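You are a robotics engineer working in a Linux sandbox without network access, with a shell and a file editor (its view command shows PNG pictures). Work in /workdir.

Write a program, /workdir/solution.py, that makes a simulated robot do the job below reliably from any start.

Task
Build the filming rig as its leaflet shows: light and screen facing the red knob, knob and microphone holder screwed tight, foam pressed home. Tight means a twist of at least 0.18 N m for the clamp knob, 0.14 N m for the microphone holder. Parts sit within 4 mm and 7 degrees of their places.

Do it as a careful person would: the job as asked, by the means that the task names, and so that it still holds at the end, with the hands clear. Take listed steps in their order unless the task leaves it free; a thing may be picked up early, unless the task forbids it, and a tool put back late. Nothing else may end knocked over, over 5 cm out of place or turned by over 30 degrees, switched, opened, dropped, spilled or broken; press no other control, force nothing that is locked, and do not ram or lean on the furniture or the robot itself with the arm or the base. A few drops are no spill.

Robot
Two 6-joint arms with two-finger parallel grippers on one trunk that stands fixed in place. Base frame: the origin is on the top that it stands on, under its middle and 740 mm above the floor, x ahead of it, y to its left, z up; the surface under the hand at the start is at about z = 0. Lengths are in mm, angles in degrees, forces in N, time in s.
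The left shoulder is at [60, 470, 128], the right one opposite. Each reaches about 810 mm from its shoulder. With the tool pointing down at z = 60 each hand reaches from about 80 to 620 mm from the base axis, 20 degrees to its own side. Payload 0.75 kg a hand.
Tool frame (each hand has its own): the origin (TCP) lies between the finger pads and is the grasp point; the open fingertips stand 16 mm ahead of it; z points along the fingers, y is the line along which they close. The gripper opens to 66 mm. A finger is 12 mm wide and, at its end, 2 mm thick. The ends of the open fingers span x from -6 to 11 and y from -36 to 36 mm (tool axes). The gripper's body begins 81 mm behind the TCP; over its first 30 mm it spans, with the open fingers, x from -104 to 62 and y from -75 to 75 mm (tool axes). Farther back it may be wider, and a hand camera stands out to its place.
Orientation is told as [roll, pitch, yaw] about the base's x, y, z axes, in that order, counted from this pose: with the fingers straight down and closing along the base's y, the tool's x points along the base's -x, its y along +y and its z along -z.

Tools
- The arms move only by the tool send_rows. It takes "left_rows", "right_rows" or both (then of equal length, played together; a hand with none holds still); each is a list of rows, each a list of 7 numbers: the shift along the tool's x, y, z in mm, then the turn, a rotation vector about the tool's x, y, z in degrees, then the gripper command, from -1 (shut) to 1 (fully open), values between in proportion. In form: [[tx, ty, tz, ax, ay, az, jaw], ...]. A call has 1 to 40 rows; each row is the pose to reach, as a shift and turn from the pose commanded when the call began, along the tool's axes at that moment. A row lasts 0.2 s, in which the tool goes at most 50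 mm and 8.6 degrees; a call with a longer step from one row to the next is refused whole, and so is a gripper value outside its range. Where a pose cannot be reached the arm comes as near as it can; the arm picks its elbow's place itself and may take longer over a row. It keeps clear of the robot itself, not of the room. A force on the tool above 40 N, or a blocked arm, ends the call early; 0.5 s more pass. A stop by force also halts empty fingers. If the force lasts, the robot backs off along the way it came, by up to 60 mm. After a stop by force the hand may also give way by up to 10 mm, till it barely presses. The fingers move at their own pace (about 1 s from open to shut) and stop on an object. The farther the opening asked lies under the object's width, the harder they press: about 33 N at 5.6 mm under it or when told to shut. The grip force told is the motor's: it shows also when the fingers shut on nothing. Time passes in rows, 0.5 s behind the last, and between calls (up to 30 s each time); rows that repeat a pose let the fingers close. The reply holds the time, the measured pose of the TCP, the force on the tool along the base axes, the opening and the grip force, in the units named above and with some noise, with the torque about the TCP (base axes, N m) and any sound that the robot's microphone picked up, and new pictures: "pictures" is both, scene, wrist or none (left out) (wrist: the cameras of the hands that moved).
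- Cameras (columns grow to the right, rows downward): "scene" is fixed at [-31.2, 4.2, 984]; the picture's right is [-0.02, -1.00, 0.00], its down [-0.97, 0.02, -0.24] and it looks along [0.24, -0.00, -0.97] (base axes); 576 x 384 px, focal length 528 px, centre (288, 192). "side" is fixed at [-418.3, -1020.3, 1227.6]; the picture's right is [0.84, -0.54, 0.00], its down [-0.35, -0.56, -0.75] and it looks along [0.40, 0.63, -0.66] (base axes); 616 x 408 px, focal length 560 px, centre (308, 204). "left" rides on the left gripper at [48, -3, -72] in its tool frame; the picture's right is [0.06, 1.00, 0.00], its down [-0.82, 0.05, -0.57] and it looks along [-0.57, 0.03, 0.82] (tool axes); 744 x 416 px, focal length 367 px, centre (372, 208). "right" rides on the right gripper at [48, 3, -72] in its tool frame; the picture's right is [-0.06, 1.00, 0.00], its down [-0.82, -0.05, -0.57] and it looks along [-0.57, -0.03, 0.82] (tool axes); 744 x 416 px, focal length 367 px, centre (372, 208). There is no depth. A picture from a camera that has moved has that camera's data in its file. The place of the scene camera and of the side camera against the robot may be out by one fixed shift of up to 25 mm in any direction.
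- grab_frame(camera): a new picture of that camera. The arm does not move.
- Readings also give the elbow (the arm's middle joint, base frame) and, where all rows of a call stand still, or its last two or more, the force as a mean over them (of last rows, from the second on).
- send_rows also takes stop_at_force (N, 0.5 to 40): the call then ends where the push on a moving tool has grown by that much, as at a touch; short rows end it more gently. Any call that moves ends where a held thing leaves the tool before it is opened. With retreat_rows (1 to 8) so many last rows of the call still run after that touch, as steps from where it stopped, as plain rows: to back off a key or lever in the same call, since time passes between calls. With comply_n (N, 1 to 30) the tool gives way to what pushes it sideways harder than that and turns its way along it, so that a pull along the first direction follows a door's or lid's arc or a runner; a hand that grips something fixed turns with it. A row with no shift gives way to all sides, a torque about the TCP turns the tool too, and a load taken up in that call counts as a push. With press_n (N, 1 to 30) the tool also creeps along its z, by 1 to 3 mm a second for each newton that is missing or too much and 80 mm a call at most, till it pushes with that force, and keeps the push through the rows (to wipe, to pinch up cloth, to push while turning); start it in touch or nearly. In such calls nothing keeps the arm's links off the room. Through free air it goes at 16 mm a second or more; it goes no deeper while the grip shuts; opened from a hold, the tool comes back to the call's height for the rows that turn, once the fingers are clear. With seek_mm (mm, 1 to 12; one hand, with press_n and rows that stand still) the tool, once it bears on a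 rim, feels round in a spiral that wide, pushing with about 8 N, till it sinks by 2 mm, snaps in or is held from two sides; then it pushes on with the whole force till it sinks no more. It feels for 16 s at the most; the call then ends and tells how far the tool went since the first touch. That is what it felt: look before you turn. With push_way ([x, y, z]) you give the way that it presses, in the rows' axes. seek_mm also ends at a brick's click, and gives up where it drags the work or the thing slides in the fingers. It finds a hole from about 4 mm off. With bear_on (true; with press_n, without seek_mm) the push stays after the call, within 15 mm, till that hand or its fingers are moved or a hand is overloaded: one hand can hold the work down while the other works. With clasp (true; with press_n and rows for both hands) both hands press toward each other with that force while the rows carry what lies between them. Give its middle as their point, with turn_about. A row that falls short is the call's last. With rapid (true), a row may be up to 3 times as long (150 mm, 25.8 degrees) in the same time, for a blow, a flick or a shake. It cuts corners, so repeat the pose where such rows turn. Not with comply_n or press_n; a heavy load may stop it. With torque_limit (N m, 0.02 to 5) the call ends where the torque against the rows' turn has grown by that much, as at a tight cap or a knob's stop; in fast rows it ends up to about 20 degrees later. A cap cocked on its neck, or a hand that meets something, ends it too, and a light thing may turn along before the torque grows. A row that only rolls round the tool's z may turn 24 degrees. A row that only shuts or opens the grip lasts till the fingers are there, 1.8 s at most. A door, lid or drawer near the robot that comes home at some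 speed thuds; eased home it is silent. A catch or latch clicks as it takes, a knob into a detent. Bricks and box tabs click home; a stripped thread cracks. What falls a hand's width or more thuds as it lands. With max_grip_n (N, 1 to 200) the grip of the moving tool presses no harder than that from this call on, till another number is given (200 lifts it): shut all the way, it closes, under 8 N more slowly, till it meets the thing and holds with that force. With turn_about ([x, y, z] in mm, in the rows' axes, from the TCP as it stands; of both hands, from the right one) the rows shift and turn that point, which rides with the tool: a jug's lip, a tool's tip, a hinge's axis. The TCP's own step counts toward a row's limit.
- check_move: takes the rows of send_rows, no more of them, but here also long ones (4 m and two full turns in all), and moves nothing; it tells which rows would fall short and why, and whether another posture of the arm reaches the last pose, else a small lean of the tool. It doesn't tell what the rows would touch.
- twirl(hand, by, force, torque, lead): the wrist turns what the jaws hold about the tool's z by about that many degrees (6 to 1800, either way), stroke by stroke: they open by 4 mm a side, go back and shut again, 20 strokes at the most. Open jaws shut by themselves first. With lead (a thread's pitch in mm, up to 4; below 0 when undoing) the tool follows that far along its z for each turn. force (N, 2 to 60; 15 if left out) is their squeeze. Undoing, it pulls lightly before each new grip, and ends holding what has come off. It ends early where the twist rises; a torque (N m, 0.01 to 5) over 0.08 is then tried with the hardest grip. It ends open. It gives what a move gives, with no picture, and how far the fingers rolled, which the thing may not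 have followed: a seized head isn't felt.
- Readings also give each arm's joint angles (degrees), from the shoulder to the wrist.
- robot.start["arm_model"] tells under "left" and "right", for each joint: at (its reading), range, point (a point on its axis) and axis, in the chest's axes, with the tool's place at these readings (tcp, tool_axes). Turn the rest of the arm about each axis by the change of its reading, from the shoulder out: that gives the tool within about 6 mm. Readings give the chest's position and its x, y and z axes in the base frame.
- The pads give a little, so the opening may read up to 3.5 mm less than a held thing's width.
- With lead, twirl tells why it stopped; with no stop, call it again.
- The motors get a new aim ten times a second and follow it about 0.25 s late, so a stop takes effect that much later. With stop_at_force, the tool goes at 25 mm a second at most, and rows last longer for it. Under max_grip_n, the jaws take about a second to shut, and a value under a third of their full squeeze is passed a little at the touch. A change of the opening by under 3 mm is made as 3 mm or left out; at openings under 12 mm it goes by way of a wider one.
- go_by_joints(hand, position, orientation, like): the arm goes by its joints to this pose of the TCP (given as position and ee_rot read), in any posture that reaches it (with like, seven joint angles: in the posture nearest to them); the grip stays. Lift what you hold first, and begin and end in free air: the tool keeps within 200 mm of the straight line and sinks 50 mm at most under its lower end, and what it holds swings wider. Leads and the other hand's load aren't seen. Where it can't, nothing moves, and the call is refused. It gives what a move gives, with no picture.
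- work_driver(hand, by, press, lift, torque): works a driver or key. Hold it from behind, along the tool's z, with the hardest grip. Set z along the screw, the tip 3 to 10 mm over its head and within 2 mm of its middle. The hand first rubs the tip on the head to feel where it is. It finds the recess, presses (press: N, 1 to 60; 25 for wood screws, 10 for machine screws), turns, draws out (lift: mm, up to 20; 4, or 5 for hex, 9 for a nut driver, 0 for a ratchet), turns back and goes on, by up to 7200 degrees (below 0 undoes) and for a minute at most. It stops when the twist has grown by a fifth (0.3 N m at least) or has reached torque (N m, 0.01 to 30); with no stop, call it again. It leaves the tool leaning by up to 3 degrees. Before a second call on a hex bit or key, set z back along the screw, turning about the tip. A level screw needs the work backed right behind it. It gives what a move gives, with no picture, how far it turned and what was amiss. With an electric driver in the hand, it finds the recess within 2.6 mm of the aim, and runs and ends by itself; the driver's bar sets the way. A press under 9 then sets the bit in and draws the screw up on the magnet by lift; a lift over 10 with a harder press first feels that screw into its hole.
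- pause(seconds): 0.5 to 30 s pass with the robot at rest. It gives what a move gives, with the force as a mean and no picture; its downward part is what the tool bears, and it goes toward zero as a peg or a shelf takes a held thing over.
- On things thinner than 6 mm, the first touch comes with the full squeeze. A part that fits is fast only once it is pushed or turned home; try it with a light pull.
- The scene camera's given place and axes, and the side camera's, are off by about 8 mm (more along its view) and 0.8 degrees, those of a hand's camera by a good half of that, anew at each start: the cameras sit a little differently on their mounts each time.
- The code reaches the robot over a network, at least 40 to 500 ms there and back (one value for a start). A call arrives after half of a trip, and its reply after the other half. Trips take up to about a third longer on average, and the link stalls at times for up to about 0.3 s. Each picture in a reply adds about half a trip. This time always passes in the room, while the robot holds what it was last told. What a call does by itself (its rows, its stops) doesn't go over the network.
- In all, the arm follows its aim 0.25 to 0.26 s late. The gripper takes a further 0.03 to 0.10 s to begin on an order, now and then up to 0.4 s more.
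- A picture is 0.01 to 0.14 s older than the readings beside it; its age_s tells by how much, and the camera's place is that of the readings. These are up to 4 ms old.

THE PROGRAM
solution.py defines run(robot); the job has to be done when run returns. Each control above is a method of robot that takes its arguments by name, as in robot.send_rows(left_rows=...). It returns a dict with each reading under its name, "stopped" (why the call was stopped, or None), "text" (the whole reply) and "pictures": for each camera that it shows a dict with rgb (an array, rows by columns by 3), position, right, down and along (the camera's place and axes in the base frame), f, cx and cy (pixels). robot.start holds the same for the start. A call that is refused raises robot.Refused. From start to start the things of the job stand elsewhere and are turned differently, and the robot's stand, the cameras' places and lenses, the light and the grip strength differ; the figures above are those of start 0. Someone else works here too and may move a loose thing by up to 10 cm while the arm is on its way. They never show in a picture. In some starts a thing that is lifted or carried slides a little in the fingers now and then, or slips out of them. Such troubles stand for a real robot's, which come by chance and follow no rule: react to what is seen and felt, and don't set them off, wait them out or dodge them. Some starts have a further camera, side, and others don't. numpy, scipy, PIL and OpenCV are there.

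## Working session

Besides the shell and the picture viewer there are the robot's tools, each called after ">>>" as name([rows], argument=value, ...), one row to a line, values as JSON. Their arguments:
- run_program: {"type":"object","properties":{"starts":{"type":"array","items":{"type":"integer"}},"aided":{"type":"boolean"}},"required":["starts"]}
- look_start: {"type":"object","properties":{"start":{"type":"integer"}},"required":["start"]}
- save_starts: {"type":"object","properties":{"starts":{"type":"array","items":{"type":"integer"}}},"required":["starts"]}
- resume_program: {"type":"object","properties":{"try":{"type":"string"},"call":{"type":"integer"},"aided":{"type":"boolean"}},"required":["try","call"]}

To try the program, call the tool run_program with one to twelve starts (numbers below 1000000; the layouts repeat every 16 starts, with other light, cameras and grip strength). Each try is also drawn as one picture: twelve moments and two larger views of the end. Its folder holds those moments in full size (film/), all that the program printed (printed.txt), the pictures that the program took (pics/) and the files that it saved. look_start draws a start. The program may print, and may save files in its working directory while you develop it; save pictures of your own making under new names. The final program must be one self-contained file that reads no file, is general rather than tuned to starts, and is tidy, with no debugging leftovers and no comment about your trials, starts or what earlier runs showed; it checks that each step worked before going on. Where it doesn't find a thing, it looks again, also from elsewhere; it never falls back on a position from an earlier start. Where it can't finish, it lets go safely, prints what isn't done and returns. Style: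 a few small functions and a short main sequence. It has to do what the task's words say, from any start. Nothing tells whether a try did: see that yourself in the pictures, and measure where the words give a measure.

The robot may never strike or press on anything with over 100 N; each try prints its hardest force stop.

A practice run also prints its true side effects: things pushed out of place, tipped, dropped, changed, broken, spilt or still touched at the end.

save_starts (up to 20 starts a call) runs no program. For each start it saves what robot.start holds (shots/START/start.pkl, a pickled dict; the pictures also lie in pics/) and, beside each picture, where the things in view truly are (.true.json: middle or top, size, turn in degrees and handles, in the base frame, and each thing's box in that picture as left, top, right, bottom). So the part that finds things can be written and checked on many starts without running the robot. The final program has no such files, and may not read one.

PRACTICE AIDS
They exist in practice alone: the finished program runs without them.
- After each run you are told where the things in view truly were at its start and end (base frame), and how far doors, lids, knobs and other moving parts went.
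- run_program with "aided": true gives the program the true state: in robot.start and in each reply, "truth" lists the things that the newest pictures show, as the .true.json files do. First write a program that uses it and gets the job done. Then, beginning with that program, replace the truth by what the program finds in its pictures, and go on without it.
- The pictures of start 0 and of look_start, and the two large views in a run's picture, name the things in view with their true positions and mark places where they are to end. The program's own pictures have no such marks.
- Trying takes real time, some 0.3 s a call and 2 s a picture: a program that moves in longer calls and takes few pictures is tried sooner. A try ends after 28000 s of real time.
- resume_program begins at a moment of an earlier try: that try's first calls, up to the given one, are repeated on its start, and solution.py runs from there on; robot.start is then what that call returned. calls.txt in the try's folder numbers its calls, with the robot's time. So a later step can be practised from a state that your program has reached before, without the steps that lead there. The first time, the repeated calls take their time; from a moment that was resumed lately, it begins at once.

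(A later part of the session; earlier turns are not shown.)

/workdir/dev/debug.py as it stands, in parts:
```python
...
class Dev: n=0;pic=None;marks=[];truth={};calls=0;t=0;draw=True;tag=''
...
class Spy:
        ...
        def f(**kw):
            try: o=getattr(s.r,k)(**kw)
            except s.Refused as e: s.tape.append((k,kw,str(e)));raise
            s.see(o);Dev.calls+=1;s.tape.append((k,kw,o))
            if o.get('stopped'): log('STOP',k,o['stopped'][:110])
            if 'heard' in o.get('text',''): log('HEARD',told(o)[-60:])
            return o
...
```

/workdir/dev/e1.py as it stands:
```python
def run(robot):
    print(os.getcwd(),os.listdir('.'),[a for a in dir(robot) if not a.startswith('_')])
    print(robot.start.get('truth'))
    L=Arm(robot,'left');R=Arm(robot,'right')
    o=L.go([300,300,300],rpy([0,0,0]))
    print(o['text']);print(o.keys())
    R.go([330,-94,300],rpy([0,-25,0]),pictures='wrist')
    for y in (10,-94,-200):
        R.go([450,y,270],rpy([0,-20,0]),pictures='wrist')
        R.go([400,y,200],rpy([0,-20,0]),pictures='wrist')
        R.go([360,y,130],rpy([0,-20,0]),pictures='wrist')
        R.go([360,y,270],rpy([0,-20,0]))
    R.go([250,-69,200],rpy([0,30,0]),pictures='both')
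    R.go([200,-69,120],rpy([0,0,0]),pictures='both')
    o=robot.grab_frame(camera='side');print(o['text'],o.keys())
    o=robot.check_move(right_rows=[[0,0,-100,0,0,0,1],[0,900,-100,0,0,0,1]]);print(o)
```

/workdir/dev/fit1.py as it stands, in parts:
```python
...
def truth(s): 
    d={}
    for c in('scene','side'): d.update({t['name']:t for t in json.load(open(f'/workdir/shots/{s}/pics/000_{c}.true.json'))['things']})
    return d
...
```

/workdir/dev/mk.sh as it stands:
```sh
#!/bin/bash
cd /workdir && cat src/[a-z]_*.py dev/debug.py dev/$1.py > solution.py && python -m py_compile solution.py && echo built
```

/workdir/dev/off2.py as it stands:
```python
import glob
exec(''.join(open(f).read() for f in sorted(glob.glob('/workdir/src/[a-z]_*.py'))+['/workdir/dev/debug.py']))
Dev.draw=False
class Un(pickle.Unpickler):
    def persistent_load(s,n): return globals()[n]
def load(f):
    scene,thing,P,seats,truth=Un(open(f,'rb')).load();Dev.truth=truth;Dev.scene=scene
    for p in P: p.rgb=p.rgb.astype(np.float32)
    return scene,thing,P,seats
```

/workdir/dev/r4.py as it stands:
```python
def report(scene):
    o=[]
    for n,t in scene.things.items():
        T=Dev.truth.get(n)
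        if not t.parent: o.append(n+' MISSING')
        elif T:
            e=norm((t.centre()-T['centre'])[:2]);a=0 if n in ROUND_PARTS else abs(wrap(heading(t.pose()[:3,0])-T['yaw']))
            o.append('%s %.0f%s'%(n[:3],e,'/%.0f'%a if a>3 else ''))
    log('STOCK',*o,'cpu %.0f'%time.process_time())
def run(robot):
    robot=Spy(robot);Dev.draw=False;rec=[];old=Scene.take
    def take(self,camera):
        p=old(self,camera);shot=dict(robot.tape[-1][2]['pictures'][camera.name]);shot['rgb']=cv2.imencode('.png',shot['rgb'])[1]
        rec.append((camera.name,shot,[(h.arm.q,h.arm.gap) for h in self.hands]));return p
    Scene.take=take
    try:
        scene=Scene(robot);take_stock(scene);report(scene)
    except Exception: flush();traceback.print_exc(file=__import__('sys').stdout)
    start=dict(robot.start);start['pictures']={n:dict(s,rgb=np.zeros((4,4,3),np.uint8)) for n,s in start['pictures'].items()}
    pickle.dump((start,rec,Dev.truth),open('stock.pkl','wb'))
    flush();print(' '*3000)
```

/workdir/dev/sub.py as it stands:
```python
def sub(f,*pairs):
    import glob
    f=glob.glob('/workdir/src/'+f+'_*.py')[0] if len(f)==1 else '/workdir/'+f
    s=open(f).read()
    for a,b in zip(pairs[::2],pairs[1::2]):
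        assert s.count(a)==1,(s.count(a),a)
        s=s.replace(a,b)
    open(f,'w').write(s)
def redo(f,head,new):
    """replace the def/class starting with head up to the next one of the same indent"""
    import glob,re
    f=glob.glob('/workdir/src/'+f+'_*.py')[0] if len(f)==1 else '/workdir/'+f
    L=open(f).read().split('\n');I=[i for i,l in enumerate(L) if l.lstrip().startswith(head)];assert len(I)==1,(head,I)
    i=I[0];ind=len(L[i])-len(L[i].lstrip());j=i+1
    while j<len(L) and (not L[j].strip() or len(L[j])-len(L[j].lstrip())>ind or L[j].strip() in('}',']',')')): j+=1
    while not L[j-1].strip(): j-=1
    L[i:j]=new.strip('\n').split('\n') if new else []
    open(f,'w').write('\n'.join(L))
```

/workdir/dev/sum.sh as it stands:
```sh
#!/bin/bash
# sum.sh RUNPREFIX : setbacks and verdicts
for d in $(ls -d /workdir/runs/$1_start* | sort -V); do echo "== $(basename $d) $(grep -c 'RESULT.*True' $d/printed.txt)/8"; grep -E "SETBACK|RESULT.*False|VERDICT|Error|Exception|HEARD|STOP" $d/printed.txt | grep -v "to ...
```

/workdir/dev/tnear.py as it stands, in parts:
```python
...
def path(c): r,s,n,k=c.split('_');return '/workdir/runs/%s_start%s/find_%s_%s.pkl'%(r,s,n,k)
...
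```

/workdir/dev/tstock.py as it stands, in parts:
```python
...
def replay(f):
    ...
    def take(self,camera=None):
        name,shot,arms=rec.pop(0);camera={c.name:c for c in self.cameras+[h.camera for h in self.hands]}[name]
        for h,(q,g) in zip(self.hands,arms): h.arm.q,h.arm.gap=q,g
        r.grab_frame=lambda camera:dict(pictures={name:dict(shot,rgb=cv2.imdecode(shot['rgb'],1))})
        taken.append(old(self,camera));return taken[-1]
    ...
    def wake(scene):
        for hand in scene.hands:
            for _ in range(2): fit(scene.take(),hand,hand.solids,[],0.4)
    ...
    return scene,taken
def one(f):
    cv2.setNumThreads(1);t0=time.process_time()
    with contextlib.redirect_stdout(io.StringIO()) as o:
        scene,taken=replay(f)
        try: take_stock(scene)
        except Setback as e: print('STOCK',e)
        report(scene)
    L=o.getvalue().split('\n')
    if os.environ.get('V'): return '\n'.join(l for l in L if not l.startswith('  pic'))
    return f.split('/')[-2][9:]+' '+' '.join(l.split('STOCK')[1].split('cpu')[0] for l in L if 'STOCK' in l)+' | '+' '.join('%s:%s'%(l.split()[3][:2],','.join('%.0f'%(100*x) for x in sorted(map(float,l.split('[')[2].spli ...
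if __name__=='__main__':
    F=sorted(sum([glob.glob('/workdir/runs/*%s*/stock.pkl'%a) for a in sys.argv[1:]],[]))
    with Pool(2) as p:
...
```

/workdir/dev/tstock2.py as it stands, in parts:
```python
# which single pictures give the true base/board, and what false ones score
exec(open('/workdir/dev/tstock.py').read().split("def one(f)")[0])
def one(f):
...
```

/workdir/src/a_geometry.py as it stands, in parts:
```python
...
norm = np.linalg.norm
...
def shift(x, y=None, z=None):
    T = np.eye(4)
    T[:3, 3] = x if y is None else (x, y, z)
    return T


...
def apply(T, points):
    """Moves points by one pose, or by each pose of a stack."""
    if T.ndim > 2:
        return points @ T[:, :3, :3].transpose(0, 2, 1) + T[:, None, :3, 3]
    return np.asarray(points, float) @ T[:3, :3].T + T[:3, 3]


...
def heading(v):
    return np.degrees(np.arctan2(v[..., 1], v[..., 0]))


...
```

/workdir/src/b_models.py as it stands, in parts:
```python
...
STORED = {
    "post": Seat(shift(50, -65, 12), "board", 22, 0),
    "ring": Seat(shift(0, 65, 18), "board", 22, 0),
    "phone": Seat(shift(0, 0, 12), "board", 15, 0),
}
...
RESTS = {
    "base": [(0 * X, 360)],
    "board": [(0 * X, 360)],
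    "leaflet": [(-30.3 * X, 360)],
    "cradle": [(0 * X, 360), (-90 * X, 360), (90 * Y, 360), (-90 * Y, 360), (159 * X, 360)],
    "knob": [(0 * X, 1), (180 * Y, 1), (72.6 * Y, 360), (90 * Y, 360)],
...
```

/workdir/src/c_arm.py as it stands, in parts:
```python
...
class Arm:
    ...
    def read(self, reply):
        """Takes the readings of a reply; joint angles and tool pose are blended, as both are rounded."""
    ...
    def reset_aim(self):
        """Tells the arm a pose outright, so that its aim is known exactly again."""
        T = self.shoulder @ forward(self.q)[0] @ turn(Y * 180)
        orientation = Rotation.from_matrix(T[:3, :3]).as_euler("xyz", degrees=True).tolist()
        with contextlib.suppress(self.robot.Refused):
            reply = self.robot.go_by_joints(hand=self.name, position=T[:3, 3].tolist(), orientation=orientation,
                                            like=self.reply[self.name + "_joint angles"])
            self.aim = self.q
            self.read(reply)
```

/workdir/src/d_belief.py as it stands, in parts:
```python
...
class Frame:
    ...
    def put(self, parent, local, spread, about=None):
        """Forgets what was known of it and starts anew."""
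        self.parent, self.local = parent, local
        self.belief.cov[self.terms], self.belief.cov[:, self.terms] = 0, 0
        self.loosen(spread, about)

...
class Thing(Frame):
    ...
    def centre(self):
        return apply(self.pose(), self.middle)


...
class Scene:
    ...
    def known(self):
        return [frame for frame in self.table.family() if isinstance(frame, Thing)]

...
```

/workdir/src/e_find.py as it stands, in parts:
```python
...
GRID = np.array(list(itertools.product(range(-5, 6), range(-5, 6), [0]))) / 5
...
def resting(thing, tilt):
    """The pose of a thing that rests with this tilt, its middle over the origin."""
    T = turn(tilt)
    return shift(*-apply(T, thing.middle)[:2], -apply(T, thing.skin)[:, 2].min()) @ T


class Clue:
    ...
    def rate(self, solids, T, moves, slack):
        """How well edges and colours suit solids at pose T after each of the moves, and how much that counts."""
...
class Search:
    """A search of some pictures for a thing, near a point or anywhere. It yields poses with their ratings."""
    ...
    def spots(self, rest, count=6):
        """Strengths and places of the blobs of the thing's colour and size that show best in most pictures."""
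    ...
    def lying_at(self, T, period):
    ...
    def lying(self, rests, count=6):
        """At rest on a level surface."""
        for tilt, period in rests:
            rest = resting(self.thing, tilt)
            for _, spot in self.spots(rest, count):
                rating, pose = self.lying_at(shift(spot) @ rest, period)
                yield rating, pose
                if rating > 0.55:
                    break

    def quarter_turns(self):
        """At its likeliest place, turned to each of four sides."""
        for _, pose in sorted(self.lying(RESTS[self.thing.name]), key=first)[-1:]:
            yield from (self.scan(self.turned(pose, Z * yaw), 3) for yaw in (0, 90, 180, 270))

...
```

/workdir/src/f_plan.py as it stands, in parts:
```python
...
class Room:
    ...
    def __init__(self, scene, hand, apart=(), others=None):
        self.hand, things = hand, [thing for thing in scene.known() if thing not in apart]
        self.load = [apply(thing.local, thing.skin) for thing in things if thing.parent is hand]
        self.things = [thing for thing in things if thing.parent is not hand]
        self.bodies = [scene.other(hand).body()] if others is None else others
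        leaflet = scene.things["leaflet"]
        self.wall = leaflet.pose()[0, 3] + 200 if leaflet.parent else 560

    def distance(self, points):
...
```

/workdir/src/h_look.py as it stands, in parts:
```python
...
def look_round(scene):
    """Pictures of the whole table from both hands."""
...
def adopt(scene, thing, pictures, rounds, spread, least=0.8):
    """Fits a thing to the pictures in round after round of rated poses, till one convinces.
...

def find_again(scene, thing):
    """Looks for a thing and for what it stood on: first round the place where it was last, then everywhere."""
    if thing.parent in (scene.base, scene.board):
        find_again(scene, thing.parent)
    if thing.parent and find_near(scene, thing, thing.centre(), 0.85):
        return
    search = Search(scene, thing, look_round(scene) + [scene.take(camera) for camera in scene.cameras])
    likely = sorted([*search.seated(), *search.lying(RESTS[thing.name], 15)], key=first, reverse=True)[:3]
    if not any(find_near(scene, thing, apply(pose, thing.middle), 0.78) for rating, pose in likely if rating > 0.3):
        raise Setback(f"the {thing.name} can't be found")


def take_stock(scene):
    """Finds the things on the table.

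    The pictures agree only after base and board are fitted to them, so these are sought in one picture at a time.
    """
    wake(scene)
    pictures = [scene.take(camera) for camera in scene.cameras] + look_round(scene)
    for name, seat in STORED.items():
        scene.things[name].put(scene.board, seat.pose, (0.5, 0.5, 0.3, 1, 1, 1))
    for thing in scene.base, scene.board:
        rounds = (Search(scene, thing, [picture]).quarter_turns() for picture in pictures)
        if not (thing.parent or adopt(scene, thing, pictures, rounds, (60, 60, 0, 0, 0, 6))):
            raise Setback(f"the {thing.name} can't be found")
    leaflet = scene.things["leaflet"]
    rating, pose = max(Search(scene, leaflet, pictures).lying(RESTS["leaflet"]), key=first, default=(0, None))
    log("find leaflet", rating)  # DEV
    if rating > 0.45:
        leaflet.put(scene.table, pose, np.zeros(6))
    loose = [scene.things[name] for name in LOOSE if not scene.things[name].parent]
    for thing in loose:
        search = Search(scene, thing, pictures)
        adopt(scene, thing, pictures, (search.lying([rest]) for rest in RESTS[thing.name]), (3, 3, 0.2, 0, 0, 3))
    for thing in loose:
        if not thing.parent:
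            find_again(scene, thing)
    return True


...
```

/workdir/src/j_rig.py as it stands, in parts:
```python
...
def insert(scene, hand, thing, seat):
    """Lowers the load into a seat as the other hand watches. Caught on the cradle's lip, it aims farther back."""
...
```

```bash
cd /workdir && cat > dev/tleaf3.py <<'E'
exec(open('/workdir/dev/tstock.py').read().split("def one(f)")[0])
def one(f):
    cv2.setNumThreads(1);out=[]
    with contextlib.redirect_stdout(io.StringIO()) as o:
        scene,taken=replay(f);wake(scene)
        pictures=[scene.take(c) for c in scene.cameras]+look_round(scene)
        for name,seat in STORED.items(): scene.things[name].put(scene.board,seat.pose,(0.5,0.5,0.3,1,1,1))
        for thing in scene.base,scene.board:
            adopt(scene,thing,pictures,(Search(scene,thing,[p]).quarter_turns() for p in pictures),(60,60,0,0,0,6))
        L=scene.things['leaflet'];S=Search(scene,L,pictures);rest=resting(L,RESTS['leaflet'][0][0]);T=Dev.truth['leaflet']
        for st,spot in S.spots(rest):
            r,P=S.lying_at(shift(spot)@rest,360);c=apply(P,L.middle);e=norm((c-T['centre'])[:2])
            n=sum(cl.rate(S.solids,P,GRID[:1]*0,1)[1] for cl in S.clues)
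            out.append('%s%.2f n%d s%.2f(%d,%d,%d)'%('+' if e<35 else '-',r,n,st,*c[:2],heading(P[:3,0])))
    return f.split('/')[-2][9:]+' '+'  '.join(out)
if __name__=='__main__':
    F=sorted(sum([glob.glob('/workdir/runs/*%s*/stock.pkl'%a) for a in sys.argv[1:]],[]))
    with Pool(2) as p:
        for o in p.imap(one,F): print(o,flush=True)
E
time python dev/tleaf3.py 053_ 054_ 059_; ls runs/*/find_leaflet* | wc -l; grep -h "find leaflet" runs/0[45]*/printed.txt | awk '{print $NF}' | sort -n | tr '\n' ' '
```

```text
215 +0.81 n86 s0.10(589,-127,-91)  -0.39 n33 s0.07(257,625,0)
304 +0.77 n113 s0.15(503,-93,-89)  -0.55 n35 s0.02(351,620,0)
305 +0.81 n78 s0.10(595,-213,-89)  -0.44 n45 s0.10(305,621,0)
306 -0.44 n29 s0.08(253,677,0)  +0.81 n91 s0.08(603,-147,-87)
307 +0.82 n83 s0.06(612,-164,-89)  -0.58 n30 s0.04(278,622,0)
308 +0.81 n92 s0.08(598,-155,-95)  -0.45 n29 s0.05(337,622,0)
309 +0.84 n83 s0.10(601,-173,-90)  -0.59 n39 s0.08(313,624,0)
310 +0.82 n83 s0.06(605,-159,-87)  -0.57 n38 s0.04(300,627,0)
311 +0.80 n89 s0.09(585,-126,-92)  -0.45 n28 s0.05(281,623,0)
312 +0.78 n113 s0.13(514,-137,-87)
313 +0.81 n76 s0.10(592,-239,-86)  -0.36 n34 s0.06(351,624,0)
314 +0.83 n83 s0.05(615,-184,-88)  -0.45 n34 s0.04(331,625,0)
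315 +0.78 n76 s0.10(566,-284,-93)  -0.36 n5 s0.06(568,651,101)
414 +0.80 n97 s0.07(605,-51,-93)
415 -0.60 n40 s0.09(272,623,0)  +0.81 n81 s0.09(609,-192,-91)
5
-93.52] -92.59] -90.03] -88.64] -87.71] -87.71] -86.78] -86.78] -86.78] -86.78] -86.78] -86.78] -86.31] -86.31] -86.31] -86.31] -85.38] -85.38] -85.38] -85.38] -85.38] -85.38] -84.45] -84.21] -84.21] -84.21] -84.21] ] ] ] ] ] ] ] ] 0.6 0.77 0.77 0.77 0.77 0.79 0.8 0.8 0.81 0.81 0.81 0.81 0.81 0.81 0.82 0.82 0.83 0.84 87.71] 87.71] 
real	1m20.129s
user	2m27.420s
sys	0m0.955s
```

```bash
cd /workdir && python - <<'E'
import sys;sys.path.insert(0,'dev')
from sub import *
sub('e',"""            for _, spot in self.spots(rest, count):
                rating, pose = self.lying_at(shift(spot) @ rest, period)
                yield rating, pose
                if rating > 0.55:
                    break
""","""            yield from (self.lying_at(shift(spot) @ rest, period) for _, spot in self.spots(rest, count))
""")
sub('h',"    if rating > 0.45:\n","    if rating > 0.66:\n",
"""            find_again(scene, thing)
    return True""","""            find_again(scene, thing)
    return leaflet.parent is not None""",
'''"""Finds the things on the table.
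''','''"""Finds the things on the table; tells whether it has them all.
''')
sub('f',"""        self.wall = leaflet.pose()[0, 3] + 200 if leaflet.parent else 560
""","""        farthest = max([410] + [thing.centre()[0] for thing in scene.known()])
        self.wall = leaflet.pose()[0, 3] + 200 if leaflet.parent else farthest + 150
""")
E
python dev/tstock.py 053_ 054_ 059_; cat dev/tnear.py; ls runs/*/find_*.pkl | wc -l
```

```text
215  bas 5 boa 5 lea 12 cra 5 kno 5 hol 5 pos 4 rin 5 pho 5 mic 4 foa 5  | ba:109,84 bo:107,86 fo:111 kn:111 cr:108,73 mi:116 ho:106,76 27s
304  bas 5 boa 7 lea 22 cra 5 kno 4 hol 5 pos 6 rin 6 pho 7 mic 6 foa 4  | ba:108,83 bo:106,70 fo:119 kn:119 cr:105 mi:107 ho:100,52 21s
305  bas 4 boa 6 lea 21 cra 5 kno 4 hol 4 pos 6 rin 6 pho 6 mic 6 foa 5  | ba:114,87 bo:110,84 fo:122 kn:111 cr:113 mi:115,58 ho:104,68 24s
306  bas 3 boa 3 lea 15 cra 4 kno 5 hol 5 pos 3 rin 4 pho 3 mic 2 foa 4  | ba:111,83 bo:108,82 fo:121 kn:118 cr:110,40 mi:111 ho:103,55 26s
307  bas 5 boa 6 lea 16 cra 5 kno 4 hol 4 pos 5 rin 6 pho 6 mic 4 foa 6  | ba:113,89 bo:109,90 fo:120 kn:114 cr:116 mi:115,48 ho:112,84 23s
308  bas 4 boa 5 lea 13 cra 3 kno 4 hol 4 pos 5 rin 5 pho 5 mic 4 foa 5  | ba:114,74 bo:106,82 fo:117 kn:112 cr:112 mi:114,67 ho:107,49 22s
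309  bas 4 boa 4 lea 17 cra 2 kno 3 hol 3 pos 4 rin 4 pho 4 mic 4 foa 3  | ba:113,87 bo:110,84 fo:113 kn:115 cr:108 mi:115 ho:109,63 24s
310  bas 3 boa 4 lea 23 cra 4 kno 1 hol 4 pos 4 rin 4 pho 4 mic 4 foa 2  | ba:112,87 bo:104,82 fo:116 kn:112 cr:105 mi:112 ho:100,58 23s
311  bas 3 boa 4 lea 15 cra 4 kno 2 hol 4 pos 4 rin 4 pho 4 mic 3 foa 5  | ba:112,86 bo:108,84 fo:117 kn:114 cr:107,63 mi:114 ho:108,57 25s
312  bas 3 boa 3 lea 14 cra 4 kno 6 hol 5 pos 3 rin 4 pho 3 mic 3 foa 5  | ba:108,75 bo:105,70 fo:120 kn:108 cr:102 mi:110 ho:106,48 20s
313  bas 5 boa 6 lea 16 cra 4 kno 4 hol 4 pos 6 rin 6 pho 6 mic 6 foa 5  | ba:110,85 bo:108,91 fo:117 kn:115 cr:115,47 mi:112 ho:107,58 23s
314  bas 2 boa 4 lea 15 cra 1 kno 3 hol 2 pos 3 rin 4 pho 4 mic 4 foa 2  | ba:110,87 bo:108,78 fo:115 kn:117 cr:107,43 mi:111 ho:103,59 23s
315  bas 3 boa 4 lea 17 cra 2 kno 3 hol 3 pos 3 rin 4 pho 4 mic 3 foa 2  | ba:113,89 bo:110,82 fo:120 kn:109 cr:109 mi:115,33 ho:105,55 22s
414  bas 3 boa 5 lea 23 cra 6 kno 5 hol 5 pos 4 rin 5 pho 5 mic 4 foa 5  | ba:109,73 bo:106,82 fo:121 kn:114 cr:107 mi:110,56 ho:103,58 27s
415  bas 0 boa 1 lea 16 cra 0 kno 1 hol 1 pos 1 rin 0 pho 1 mic 1 foa 1  | ba:110,84 bo:109,77 fo:121 kn:118 cr:110,43 mi:110 ho:106,64 25s
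import sys,os;os.environ['OMP_NUM_THREADS']=os.environ['OPENBLAS_NUM_THREADS']='1'
exec(open('/workdir/dev/off2.py').read())
import contextlib,io
from multiprocessing import Pool
CASES='041_101_phone_439 042_112_knob_107 042_119_cradle_65 042_122_cradle_67 044_101_phone_335 044_121_phone_318 044_124_phone_354 044_27_cradle_68 044_27_phone_384 047_130_post_366 047_130_ring_795 047_130_ring_832 047_130_microphone_963 047_130_foam_1043 047_135_holder_228 047_135_post_549 047_135_post_586 047_135_microphone_1273 047_135_foam_1570 047_138_post_372 047_138_ring_452 047_138_microphone_577 047_141_knob_109 047_141_post_417 047_141_ring_638 047_141_foam_981 047_130_post_503 047_130_ring_710 047_135_holder_304 047_135_post_620 047_135_microphone_1340 047_141_post_461 047_141_post_508 047_135_microphone_1510'.split()
def path(c): r,s,n,k=c.split('_');return '/workdir/runs/%s_start%s/find_%s_%s.pkl'%(r,s,n,k)
def one(c):
    cv2.setNumThreads(1)
    scene,thing,P,seats=load(path(c));t=Dev.truth[thing.name];t0=time.time()
    near=apply(thing.local,thing.middle);out=[]
    with contextlib.redirect_stdout(io.StringIO()) as o:
        thing.parent=None;S=Search(scene,thing,P,near)
        found=[(*f,k) for k,g in zip('SLF',(S.seated(),S.lying(RESTS[thing.name]),S.leaning())) for f in g]
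        B=thing.belief.save()
        for r,pose,k in found:
            if r<0.25: continue
            thing.belief.restore(B)
            thing.put(scene.table, pose, (3, 3, 2, 4, 4, 3), shift(apply(pose, thing.middle)))
            sh=[s for p in P for s in scene.study(p,[thing]).values()]
            r2=S.scan(thing.pose(),1)[0]
            out.append((.3*r+sum(sh)/(len(sh)+.5),'%s r%.0f/%.0f s%.0f n%d e%.0f'%(k,r*100,r2*100,100*np.mean(sh or [0]),len(sh),norm(thing.centre()-t['centre']))))
    return '%s d%.0f t%d %.0fs: '%(c[4:],norm((near-t['centre'])[:2]),t['tilt'],time.time()-t0)+' | '.join(x[1] for x in sorted(out)[::-1][:4])
if __name__=='__main__':
  with Pool(2) as p:
    for o in p.imap(one,[c for c in CASES if any(a in c for a in sys.argv[1:] or [''])]): print(o,flush=True)
110
```

```bash
cd /workdir && dev/mk.sh r1
```

```text
built
```

>>> run_program(starts=[414,415,430,446], aided=true)

```text
start 414: the program ran to its end; ended at 1257 s after 603 calls; force stops 0; side effects: none; picture: runs/060_start414/film.png
truly, at the start (base frame, mm): filming rig base middle [210.0, 9.0, 22.0], turned 24.0 degrees; square post middle [400.0, 287.0, 60.0], turned -108.0 degrees; ring light middle [539.0, 293.0, 104.0], turned -108.0 degrees; phone cradle middle [428.0, -241.0, 17.0], turned 143.0 degrees; phone middle [477.0, 314.0, 47.0], turned -108.0 degrees; microphone middle [394.0, 190.0, 15.0], turned -22.0 degrees; clamp knob middle [203.0, -232.0, 13.0], turned 95.0 degrees; microphone holder middle [460.0, 134.0, 14.0], turned 106.0 degrees; foam cover middle [473.0, -68.0, 21.0], turned -136.0 degrees; leaflet middle [627.0, -44.0, 133.0], turned -92.0 degrees; parts board middle [477.0, 314.0, 20.0], turned -108.0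 degrees
truly, at the end (base frame, mm): filming rig base middle [209.0, 9.0, 22.0], turned 24.0 degrees; square post middle [163.0, 41.0, 64.0], turned 24.0 degrees; ring light middle [163.0, 41.0, 175.0], turned 24.0 degrees; phone cradle middle [194.0, -30.0, 33.0], turned 24.0 degrees; phone middle [184.0, -4.0, 57.0], turned 24.0 degrees; microphone middle [293.0, 47.0, 101.0], turned -61.0 degrees; clamp knob middle [203.0, -50.0, 35.0], turned 98.0 degrees; microphone holder middle [293.0, 47.0, 48.0], turned 89.0 degrees; foam cover middle [293.0, 47.0, 139.0], turned -109.0 degrees; parts board middle [476.0, 314.0, 20.0], turned -109.0 degrees

start 415: the program ran to its end; ended at 1497 s after 697 calls; force stops 0; side effects: none; picture: runs/060_start415/film.png
truly, at the start (base frame, mm): filming rig base middle [271.0, -27.0, 22.0], turned 175.0 degrees; square post middle [195.0, 182.0, 60.0], turned -110.0 degrees; ring light middle [334.0, 183.0, 104.0], turned -110.0 degrees; phone cradle middle [424.0, -405.0, 17.0], turned -110.0 degrees; phone middle [274.0, 206.0, 47.0], turned -110.0 degrees; microphone middle [212.0, 104.0, 45.0], turned -145.0 degrees; clamp knob middle [402.0, -206.0, 13.0], turned 122.0 degrees; microphone holder middle [358.0, -285.0, 14.0], turned 58.0 degrees; foam cover middle [293.0, -189.0, 21.0], turned 103.0 degrees; parts board middle [274.0, 206.0, 20.0], turned -110.0 degrees; leaflet middle [626.0, -194.0, 133.0], turned -92.0 degrees
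truly, at the end (base frame, mm): filming rig base middle [271.0, -26.0, 22.0], turned 175.0 degrees; square post middle [297.0, -77.0, 64.0], turned 175.0 degrees; ring light middle [297.0, -78.0, 175.0], turned 175.0 degrees; phone cradle middle [303.0, 0.0, 33.0], turned 175.0 degrees; phone middle [301.0, -29.0, 57.0], turned 175.0 degrees; microphone middle [180.0, -18.0, 101.0], turned -45.0 degrees; clamp knob middle [305.0, 23.0, 35.0], turned -127.0 degrees; microphone holder middle [179.0, -18.0, 48.0], turned -36.0 degrees; foam cover middle [180.0, -18.0, 139.0], turned -22.0 degrees; parts board middle [273.0, 206.0, 20.0], turned -111.0 degrees; label feeder middle [260.0, 808.0, 38.0], turned -90.0 degrees

start 430: the program ran to its end; ended at 1259 s after 565 calls; force stops 0; side effects: none; picture: runs/060_start430/film.png
truly, at the start (base frame, mm): filming rig base middle [210.0, 9.0, 22.0], turned 24.0 degrees; square post middle [400.0, 287.0, 60.0], turned -109.0 degrees; ring light middle [539.0, 293.0, 104.0], turned -109.0 degrees; phone cradle middle [428.0, -241.0, 17.0], turned 143.0 degrees; phone middle [477.0, 314.0, 47.0], turned -109.0 degrees; microphone middle [395.0, 190.0, 15.0], turned -22.0 degrees; clamp knob middle [203.0, -232.0, 13.0], turned 95.0 degrees; microphone holder middle [460.0, 134.0, 14.0], turned 106.0 degrees; foam cover middle [473.0, -68.0, 21.0], turned -136.0 degrees; label feeder middle [260.0, 908.0, 38.0], turned -90.0 degrees; balm middle [89.0, 938.0, 8.0], turned -90.0 degrees; leaflet middle [627.0, -45.0, 133.0], turned -92.0 degrees; pink mailer right inner wall middle [114.0, 1044.0, 2.0], turned to 0.0 degrees (shut 90.0, open 0.0); pink mailer right wall top middle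 [114.0, 1078.0, 2.0], turned to 0.0 degrees (shut 90.0, open 0.0)
truly, at the end (base frame, mm): filming rig base middle [210.0, 10.0, 22.0], turned 24.0 degrees; square post middle [163.0, 41.0, 64.0], turned 25.0 degrees; ring light middle [164.0, 41.0, 175.0], turned 24.0 degrees; phone cradle middle [195.0, -28.0, 33.0], turned 24.0 degrees; phone middle [184.0, -2.0, 57.0], turned 24.0 degrees; microphone middle [294.0, 48.0, 101.0], turned -62.0 degrees; clamp knob middle [204.0, -50.0, 35.0], turned 21.0 degrees; microphone holder middle [294.0, 48.0, 48.0], turned 84.0 degrees; foam cover middle [294.0, 48.0, 139.0], turned -111.0 degrees; parts board middle [474.0, 315.0, 20.0], turned -108.0 degrees
truly, parts that move: pink mailer right inner wall turns from 90 (shut) to 0 (open) degrees: 0 at the start, 0 to 0 on the way, 0 at the end; pink mailer right wall top turns from 90 (shut) to 0 (open) degrees: 0 at the start, 0 to 0 on the way, 0 at the end

start 446: the program ran to its end; ended at 1215 s after 580 calls; force stops 0; side effects: none; picture: runs/060_start446/film.png
truly, at the start (base frame, mm): filming rig base middle [210.0, 9.0, 22.0], turned 24.0 degrees; square post middle [400.0, 287.0, 60.0], turned -109.0 degrees; ring light middle [539.0, 293.0, 104.0], turned -109.0 degrees; phone cradle middle [428.0, -241.0, 17.0], turned 143.0 degrees; phone middle [477.0, 314.0, 47.0], turned -109.0 degrees; microphone middle [395.0, 190.0, 15.0], turned -22.0 degrees; clamp knob middle [203.0, -232.0, 13.0], turned 95.0 degrees; microphone holder middle [460.0, 134.0, 14.0], turned 106.0 degrees; foam cover middle [473.0, -68.0, 21.0], turned -136.0 degrees; leaflet middle [627.0, -45.0, 133.0], turned -92.0 degrees; parts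 board middle [477.0, 314.0, 20.0], turned -109.0 degrees
truly, at the end (base frame, mm): filming rig base middle [210.0, 10.0, 22.0], turned 24.0 degrees; square post middle [163.0, 41.0, 64.0], turned 24.0 degrees; ring light middle [163.0, 41.0, 175.0], turned 24.0 degrees; phone cradle middle [193.0, -29.0, 33.0], turned 24.0 degrees; phone middle [184.0, -3.0, 57.0], turned 24.0 degrees; microphone middle [294.0, 47.0, 101.0], turned -43.0 degrees; clamp knob middle [203.0, -50.0, 35.0], turned 50.0 degrees; microphone holder middle [294.0, 47.0, 48.0], turned 84.0 degrees; foam cover middle [294.0, 47.0, 139.0], turned -111.0 degrees; parts board middle [474.0, 315.0, 20.0], turned -108.0 degrees
```

```bash
cd /workdir; dev/sum.sh 060; for s in 414 430 446; do awk '/CHECKPOINT phone/,/RESULT phone/' runs/060_start$s/printed.txt | grep -v "^  pic\|trials\|settle" | cut -c1-190; echo; done
```

```text
== 060_start414 8/8
[603 1257s] VERDICT crad [0. 0. 0.] t0 y0 knob [1. 1. 0.] t0 y0 hold [0. 1. 0.] t0 y0 post [1. 0. 0.] t0 y0 ring [1. 0. 1.] t0 y0 phon [ 2. -1.  0.] t0 y0 micr [0. 1. 1.] t0 y0 foam [0. 1. 0.] t0 y0
== 060_start415 8/8
[85 215s] SETBACK the knob isn't where it was
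[697 1497s] VERDICT crad [0. 1. 0.] t0 y0 knob [0. 0. 0.] t0 y0 hold [0. 0. 0.] t0 y0 post [0. 1. 0.] t0 y0 ring [0. 2. 1.] t0 y0 phon [0. 1. 0.] t0 y0 micr [-1.  0.  1.] t0 y0 foam [-1.  0.  0.] t0 y0
== 060_start430 8/8
[565 1258s] VERDICT crad [1. 1. 0.] t0 y0 knob [0. 0. 0.] t0 y0 hold [0. 1. 0.] t0 y0 post [ 0. -1.  0.] t0 y1 ring [ 1. -1.  1.] t0 y0 phon [1. 0. 0.] t0 y0 micr [0. 1. 1.] t0 y0 foam [0. 1. 0.] t0 y0
== 060_start446 8/8
[454 982s] STOP send_rows stopped in row 7 (left hand): the held thing left the tool; the commanded pose is now the measured one
[454 982s] SETBACK the left hand stopped in row 7 (left hand): the held thing left the tool; the commanded pose is now the measured one
[580 1215s] VERDICT crad [-1.  1.  0.] t0 y0 knob [-1.  0.  0.] t0 y0 hold [0. 0. 0.] t0 y0 post [ 0. -1.  0.] t0 y0 ring [ 0. -1.  1.] t0 y0 phon [ 1. -1.  0.] t0 y0 micr [0. 0. 1.] t0 y0 foam [0. 0. 0.] t0 y0
[446 984s] CHECKPOINT phone
[446 984s] plan phone 149 9 [5.3] 5.31
[446 984s] leg left [  64.6     0.     60.35   -0.   -135.     -0.  ] [180.52  -5.74  21.3 ]
[454 1007s] at grasp [-0.91  0.42 -0.43 -0.1  -0.05  0.05] [  8.5 -10.1  -1.7]
[455 1008s] gripped phone 8.3 9 32.9
[457 1010s] lifted [ 0.71 -0.03 -0.03 -0.15 -0.02 -0.08] 8.3
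[459 1022s] vantage right 77 0.52 [203.66 -58.67 161.46]
[463 1028s] hover [ 1.64 -5.12 54.21 -1.12 -0.28  0.62] in hand [  4.2    0.4   89.05   0.18 135.26  -0.41]
[472 1044s] hover [ 0.14 -0.5  33.5  -0.   -0.28  0.25] in hand [  4.2    0.43  88.95   0.26 135.16  -0.47]
[486 1062s]   sink 32.3 35.0 32.96 [3. 1. 0. 2. 2. 0. 0. 1. 2. 4. 3. 3. 2. 3. 3.] 
[489 1063s] lowered [ 1.37 -0.26  0.55  0.42 -0.17  0.14] in hand [  3.87   0.56  88.97   0.18 135.11  -0.56]
[493 1068s] inspect phone [ 1.19 -0.18  0.36  0.21  0.04  0.08] [0.22 0.26 0.33 0.14 0.16 0.15]
[493 1068s] errors base [-1. -3. -0.] crad [-2. -3. -1.] knob [-2. -3. -0.] hold [-1. -4. -0.] post [-1. -3. -1.] ring [-1. -3. -1.] phon [-2. -3. -0.] boar [ 2. -6.  0.] micr [ 1. -6. -0.] 
[493 1068s] RESULT phone True

[395 937s] CHECKPOINT phone
[395 937s] plan phone 149 10 [5.4] 5.44
[395 937s] leg left [  64.6     0.     60.35   -0.   -135.     -0.  ] [184.42  -3.4   21.3 ]
[403 961s] at grasp [-0.69 -0.67 -0.79 -0.   -0.5  -0.26] [ 8.  -9.7 -1.5]
[404 963s] gripped phone 8.4 9 26.3
[406 965s] lifted [ 1.09 -0.13 -0.47 -0.26  0.52  0.08] 8.4
[407 975s] vantage right 71 0.81 [ 224.18 -109.77  153.82]
[411 984s] hover [ 1.42 -3.14 49.45 -0.33 -0.46  1.09] in hand [  5.21   0.43  88.64   0.01 135.54  -0.41]
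[417 995s] hover [ 5.19 -0.02 30.26  0.24 -4.88  0.29] in hand [ -1.63   0.05  88.33   0.24 130.66  -0.22]
[422 1004s] hover [ 0.41 -0.02 35.01 -0.32 -0.01  0.04] in hand [ -1.7   -0.01  88.3    0.24 130.51  -0.19]
[436 1024s]   sink 33.81 35.0 34.28 [2. 2. 1. 2. 2. 2. 2. 1. 2. 2. 2. 2. 1. 2. 5.] 
[438 1024s] lowered [ 0.11 -0.66  0.79 -0.32  0.33  0.31] in hand [ -1.89   0.06  88.68   0.22 130.51  -0.2 ]
[442 1029s] inspect phone [ 0.38 -0.76  0.6  -0.07  0.11  0.21] [0.25 0.22 0.36 0.14 0.17 0.14]
[442 1029s] errors base [ 1. -1. -0.] crad [ 2. -2. -1.] knob [ 1. -1. -1.] hold [ 2. -2. -0.] post [ 2. -1. -1.] ring [ 2. -1. -1.] phon [ 2. -2. -0.] boar [ 5. -5.  0.] micr [ 3. -4. -0.] 
[442 1029s] RESULT phone True

[400 883s] CHECKPOINT phone
[400 883s] plan phone 149 10 [5.2] 5.25
[400 883s] leg left [  64.6     0.     60.35   -0.   -135.     -0.  ] [181.83  -8.1   21.3 ]
[408 905s] at grasp [ 0.42 -0.3   0.51  0.25 -0.36 -0.04] [  9.4 -10.4  -1.7]
[409 906s] gripped phone 8.4 9 33.6
[411 908s] lifted [-1.07 -0.11 -0.92 -0.36 -0.33  0.27] 8.4
[413 919s] vantage right 78 0.62 [204.03 -67.71 153.95]
[417 924s] hover [-0.12 -2.04 51.31  0.04 -0.31  0.95] in hand [  2.66   0.96  87.87  -0.05 134.96  -0.84]
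[422 932s] hover [ 0.63 -0.11 33.14  0.05  0.02 -0.08] in hand [  2.31   0.98  88.02   0.05 134.86  -0.86]
[435 949s]   sink 31.94 32.5 32.47 [0. 2. 2. 2. 2. 2. 2. 1. 2. 3. 6. 3. 2. 2.] 
[437 949s] lowered [ 1.05 -0.45  1.16  0.02  0.2   0.13] in hand [  2.53   1.01  87.79   0.03 134.99  -0.89]
[441 953s] inspect phone [ 1.19 -0.31  0.37  0.24  0.08  0.07] [0.22 0.25 0.33 0.13 0.17 0.15]
[441 953s] errors base [-1. -6. -0.] crad [-0. -6. -1.] knob [-1. -6. -1.] hold [-1. -7. -0.] post [-1. -6. -1.] ring [-1. -5. -1.] phon [-1. -6. -0.] boar [ 2. -9.  0.] micr [ 0. -8. -0.] f
[441 953s] RESULT phone True
```

```bash
cd /workdir && head -3 runs/057_start414/calls.txt | cut -c1-200; sed -n 395,510p runs/057_start414/calls.txt | awk '{printf "%s ", $0; if (NR%6==0) print ""}' | sed 's/send_rows/S/g; s/grab_frame/G/g; s/go_by_joints/J/g' | cut -c1-220
```

```text
1 5.3 s send_rows
2 6.1 s go_by_joints
3 7.7 s send_rows
395 910.7 s S 396 911.9 s S 397 913.1 s S 398 914.3 s S 399 915.5 s S 400 916.7 s S 
401 917.9 s S 402 919.1 s S 403 920.3 s S 404 920.4 s G 405 920.5 s G 406 923.3 s S 
407 925.5 s S 408 925.6 s G 409 925.7 s G 410 933.2 s S 411 934.0 s J 412 941.4 s S 
413 941.5 s G 414 944.0 s S 415 946.2 s S 416 948.4 s S 417 950.6 s S 418 950.7 s G 
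419 953.6 s S 420 954.8 s S 421 957.0 s S 422 957.1 s G 423 969.0 s S 424 973.5 s S 
425 973.6 s G 426 974.1 s G 427 974.2 s G 428 977.2 s S 429 979.4 s S 430 981.6 s S 
431 983.8 s S 432 986.0 s S 433 988.1 s S 434 990.3 s S 435 990.4 s G 436 990.6 s G 
437 992.5 s S 438 993.6 s S 439 994.9 s S 440 996.0 s S 441 997.2 s S 442 998.5 s S 
443 999.6 s S 444 1000.8 s S 445 1002.0 s S 446 1003.2 s S 447 1004.4 s S 448 1005.6 s S 
449 1006.8 s S 450 1008.0 s S 451 1009.2 s S 452 1009.3 s G 453 1009.4 s G 454 1011.7 s S 
455 1013.9 s S 456 1014.0 s G 457 1014.1 s G 458 1019.9 s S 459 1020.7 s J 460 1026.7 s S 
461 1026.8 s G 462 1029.5 s S 463 1031.7 s S 464 1033.9 s S 465 1034.0 s G 466 1036.7 s S 
467 1037.9 s S 468 1040.1 s S 469 1040.2 s G 470 1046.0 s S 471 1051.4 s S 472 1051.5 s G 
473 1052.2 s G 474 1052.3 s G 475 1056.1 s S 476 1058.3 s S 477 1060.5 s S 478 1062.7 s S 
479 1062.8 s G 480 1062.9 s G 481 1065.8 s S 482 1067.0 s S 483 1068.2 s S 484 1069.4 s S 
485 1070.6 s S 486 1071.8 s S 487 1073.0 s S 488 1074.2 s S 489 1075.4 s S 490 1076.6 s S 
491 1077.8 s S 492 1079.0 s S 493 1080.0 s S 494 1080.1 s G 495 1080.2 s G 496 1083.0 s S 
497 1085.2 s S 498 1085.2 s G 499 1085.4 s G 500 1094.5 s S 501 1095.3 s J 502 1102.9 s S 
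503 1103.0 s G 504 1105.5 s S 505 1107.9 s S 506 1110.1 s S 507 1110.2 s G 508 1113.4 s S 
509 1115.3 s S 510 1117.5 s S 
```

View /workdir/runs/057_start414/film.png

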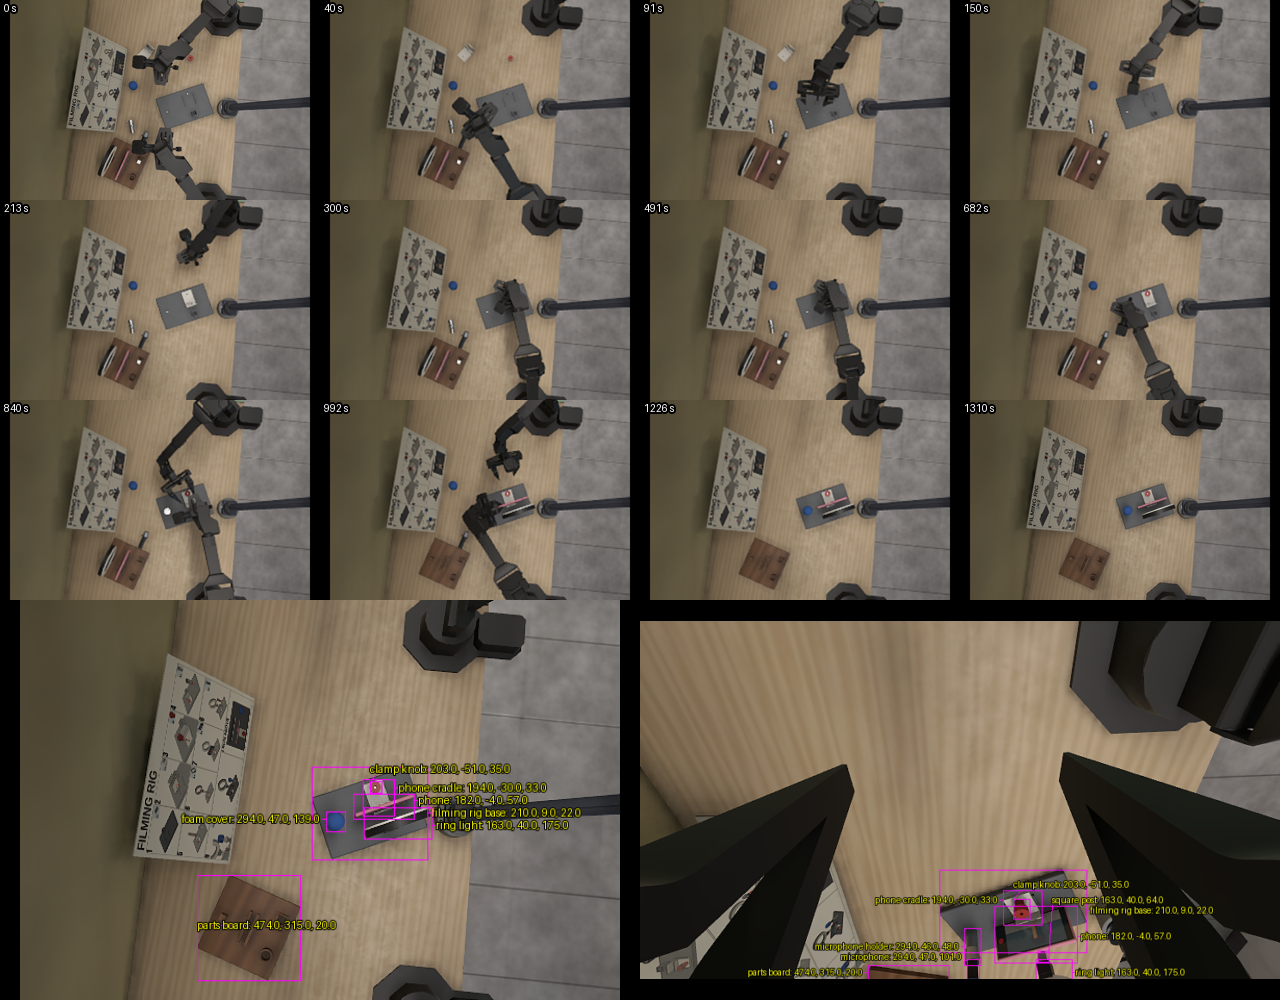

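```bash
cd /workdir && sed -n 555,610p runs/057_start414/calls.txt | awk '{printf "%s ", $0; if (NR%8==0) print ""}' | sed 's/send_rows/S/g; s/grab_frame/G/g; s/go_by_joints/J/g; s/ s / /g' | cut -c1-220; echo; for d in runs/060_* runs/04[0-3]_*; do awk '/CHECKPOINT end/,/RECHECK/' $d/printed.txt | grep "inspect\|RECHECK" | sed "s/^[^ ]* [^ ]*/${d#runs/}/" | cut -c1-130; done | awk '/RECHECK/{print ph; if ($0 ~ /False/) print} /phone/{ph=$0}'
```

```text
555 1185.4 G 556 1192.0 S 557 1192.1 G 558 1192.7 G 559 1192.9 G 560 1198.9 S 561 1199.7 J 562 1200.9 S 
563 1201.7 J 564 1206.5 S 565 1207.3 J 566 1213.3 S 567 1213.4 G 568 1217.8 S 569 1217.9 G 570 1221.8 S 
571 1221.8 G 572 1225.1 S 573 1225.9 J 574 1232.5 S 575 1232.5 G 576 1237.8 S 577 1237.9 G 578 1241.0 S 
579 1241.0 G 580 1244.5 S 581 1245.3 J 582 1245.4 G 583 1245.5 G 584 1258.7 S 585 1258.8 G 586 1264.7 S 
587 1264.8 G 588 1271.8 S 589 1271.9 G 590 1279.9 S 591 1280.7 J 592 1288.8 S 593 1288.9 G 594 1292.8 S 
595 1292.9 G 596 1297.3 S 597 1297.4 G 598 1302.7 S 599 1303.5 J 600 1303.6 G 601 1303.7 G 602 1307.5 G 
603 1307.7 G 604 1308.8 G 605 1309.0 G 606 1309.5 G 607 1309.6 G 

060_start414 inspect phone [ 2.07 -3.97 -6.41 -1.8  -0.41  3.69] [0.36 0.78 0.7  0.44 0.34 0.47]
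060_start414 RECHECK [np.True_, np.False_]
060_start415 inspect phone [-0.67  0.76  0.35  0.33  0.01 -0.05] [0.29 0.36 0.39 0.33 0.23 0.24]
060_start430 inspect phone [ 1.08 -0.42  0.48  0.26 -0.03  0.17] [0.28 0.35 0.36 0.38 0.21 0.23]
060_start446 inspect phone [ 1.73 -0.15  0.27  0.23  0.08  0.15] [0.5  0.57 0.56 0.53 0.38 0.52]
060_start446 RECHECK [np.False_, np.True_]
040_start100 inspect phone [-0.39  0.95 -0.01 -0.66 -0.36 -1.45] [0.23 0.47 0.35 0.26 0.18 0.25]
040_start102 inspect phone [ 0.35  0.42  0.02  0.15  0.14 -0.36] [0.57 0.54 0.63 0.5  0.48 0.48]
040_start104 inspect phone [ 0.91 -0.25 -0.18  0.25  0.09  0.65] [0.38 0.44 0.58 0.36 0.34 0.26]
040_start105 inspect phone [ 1.48 -0.52  0.39  0.2   0.11 -0.34] [0.42 0.38 0.58 0.32 0.37 0.19]
040_start23 inspect phone [-0.98 -0.47  0.38  0.38 -0.11  0.23] [0.25 0.36 0.37 0.46 0.22 0.23]
040_start26 inspect phone [-1.1   0.25  0.25  0.3   0.05  0.04] [0.52 0.57 0.64 0.57 0.45 0.49]
040_start32 inspect phone [ 0.3  -0.53  0.44  0.24 -0.23 -0.11] [0.38 0.34 0.57 0.23 0.41 0.19]
040_start47 inspect phone [-0.14  0.14  0.22  0.15  0.16 -0.7 ] [0.32 0.59 0.34 0.51 0.21 0.37]
040_start97 inspect phone [ 0.76  0.13  0.78  0.   -0.12 -0.14] [0.6  0.44 0.72 0.41 0.56 0.26]
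040_start98 inspect phone [ 1.2  -0.18  0.45 -0.15  0.12 -0.1 ] [0.36 0.35 0.57 0.25 0.33 0.19]
040_start99 inspect phone [-0.97 -0.32  0.28  0.04 -0.06  0.61] [0.56 0.28 0.64 0.25 0.48 0.21]
```

```bash
cd /workdir && for s in 414 446; do awk '/CHECKPOINT end/,/RECHECK/' runs/060_start$s/printed.txt | cut -c1-200; done; echo; grep -h "inspect" runs/04[0-3]_*/printed.txt runs/03[78]_*/printed.txt runs/060_*/printed.txt | python -c "
import sys,re,numpy as np,collections
D=collections.defaultdict(list)
for l in sys.stdin:
    n=l.split()[3];v=np.array(l.split('[')[2].split(']')[0].split(),float);D[n].append([np.hypot(*v[:2]),v[2]])
for n,v in D.items(): v=np.array(v);print(n,len(v),np.percentile(v[:,0],[50,90,97,100]).round(1),np.percentile(v[:,1],[0,5,50,95,100]).round(1))"
```

```text
[593 1243s] CHECKPOINT end
  pic 144 left base 1.00/66 hold 0.95/20 foam 1.00/106 boar 1.00/33 ring 1.00/20
  pic 145 right base 0.97/89 crad 0.94/83 knob 0.91/32 hold 0.93/43 phon 0.91/67 boar 1.00/19 ring 0.97/15
[595 1243s] inspect ring [0.12 0.24 0.72 0.08 0.15 0.27] [0.46 0.55 0.7  0.4  0.3  0.51]
  pic 146 left base 1.00/66 hold 0.95/20 ring 1.00/20 foam 1.00/107 boar 1.00/34
  pic 147 right base 0.98/89 crad 0.94/83 knob 0.91/33 hold 0.92/43 ring 0.98/17 boar 1.00/19 phon 0.98/58
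  trials 0.92 0.92 0.88 0.89 1.00
[597 1243s] inspect phone [ 2.49 -1.03 -7.71 -4.1   3.3   6.27] [1.51 3.05 1.94 1.66 0.74 1.35]
[597 1243s] vantage left 18 1.22 [ 88.81 106.06 171.48]
  pic 148 left base 0.90/248 crad 0.94/92 post 0.94/45 ring 0.76/431 phon 0.96/95
  trials 0.88 0.97
[599 1251s] inspect phone [ 2.07 -3.97 -6.41 -1.8  -0.41  3.69] [0.36 0.78 0.7  0.44 0.34 0.47]
[599 1251s] RECHECK [np.True_, np.False_]
[572 1206s] CHECKPOINT end
  pic 154 left base 1.00/76 hold 0.85/20 foam 0.99/106 boar 0.96/87 ring 0.91/84
  pic 155 right base 0.94/90 crad 0.98/80 knob 1.00/33 hold 0.89/44 phon 0.83/67 micr 0.82/14 boar 1.00/30 ring 0.97/27
  trials 0.78/0.96 0.95/0.78 0.91/0.80 0.96/0.78 0.91/0.96 0.99/0.94
[574 1206s] inspect ring [ 1.38  4.61 -0.83  0.22 -1.01 -2.3 ] [0.78 0.86 0.89 0.28 0.49 0.35]
  pic 156 left base 1.00/76 hold 0.79/20 ring 0.95/84 foam 0.99/105 boar 0.98/89
  pic 157 right base 0.98/89 crad 0.98/79 knob 1.00/33 hold 0.86/44 post 0.43/19 ring 0.93/27 micr 0.82/14 boar 1.00/30 phon 0.83/67
  trials 0.84 0.84 0.84 0.80 0.85 0.86 0.92 0.85
[576 1206s] inspect phone [ 1.73 -0.15  0.27  0.23  0.08  0.15] [0.5  0.57 0.56 0.53 0.38 0.52]
[576 1206s] RECHECK [np.False_, np.True_]

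cradle 50 [0.7 0.9 4.2 5.3] [-0.4 -0.2  0.1  4.3 20. ]
knob 94 [0.2 0.4 0.4 0.8] [0.2 0.3 3.  6.3 6.7]
holder 72 [0.3 1.1 1.7 2.2] [0.  0.4 2.1 4.3 4.6]
post 51 [0.7 1.6 2.8 6.4] [-0.6 -0.2  0.2  0.8  1.1]
ring 99 [0.6 1.2 1.3 4.8] [-0.8  0.2  0.6  1.1  2.2]
phone 77 [1.  1.6 2.2 4.5] [-7.7 -1.   0.4  0.9  1.5]
microphone 35 [0.7 1.4 1.7 2. ] [0.6 0.9 1.2 1.8 1.9]
foam 74 [0.4 0.7 0.8 1.8] [0.8 1.7 2.2 2.9 3. ]
```

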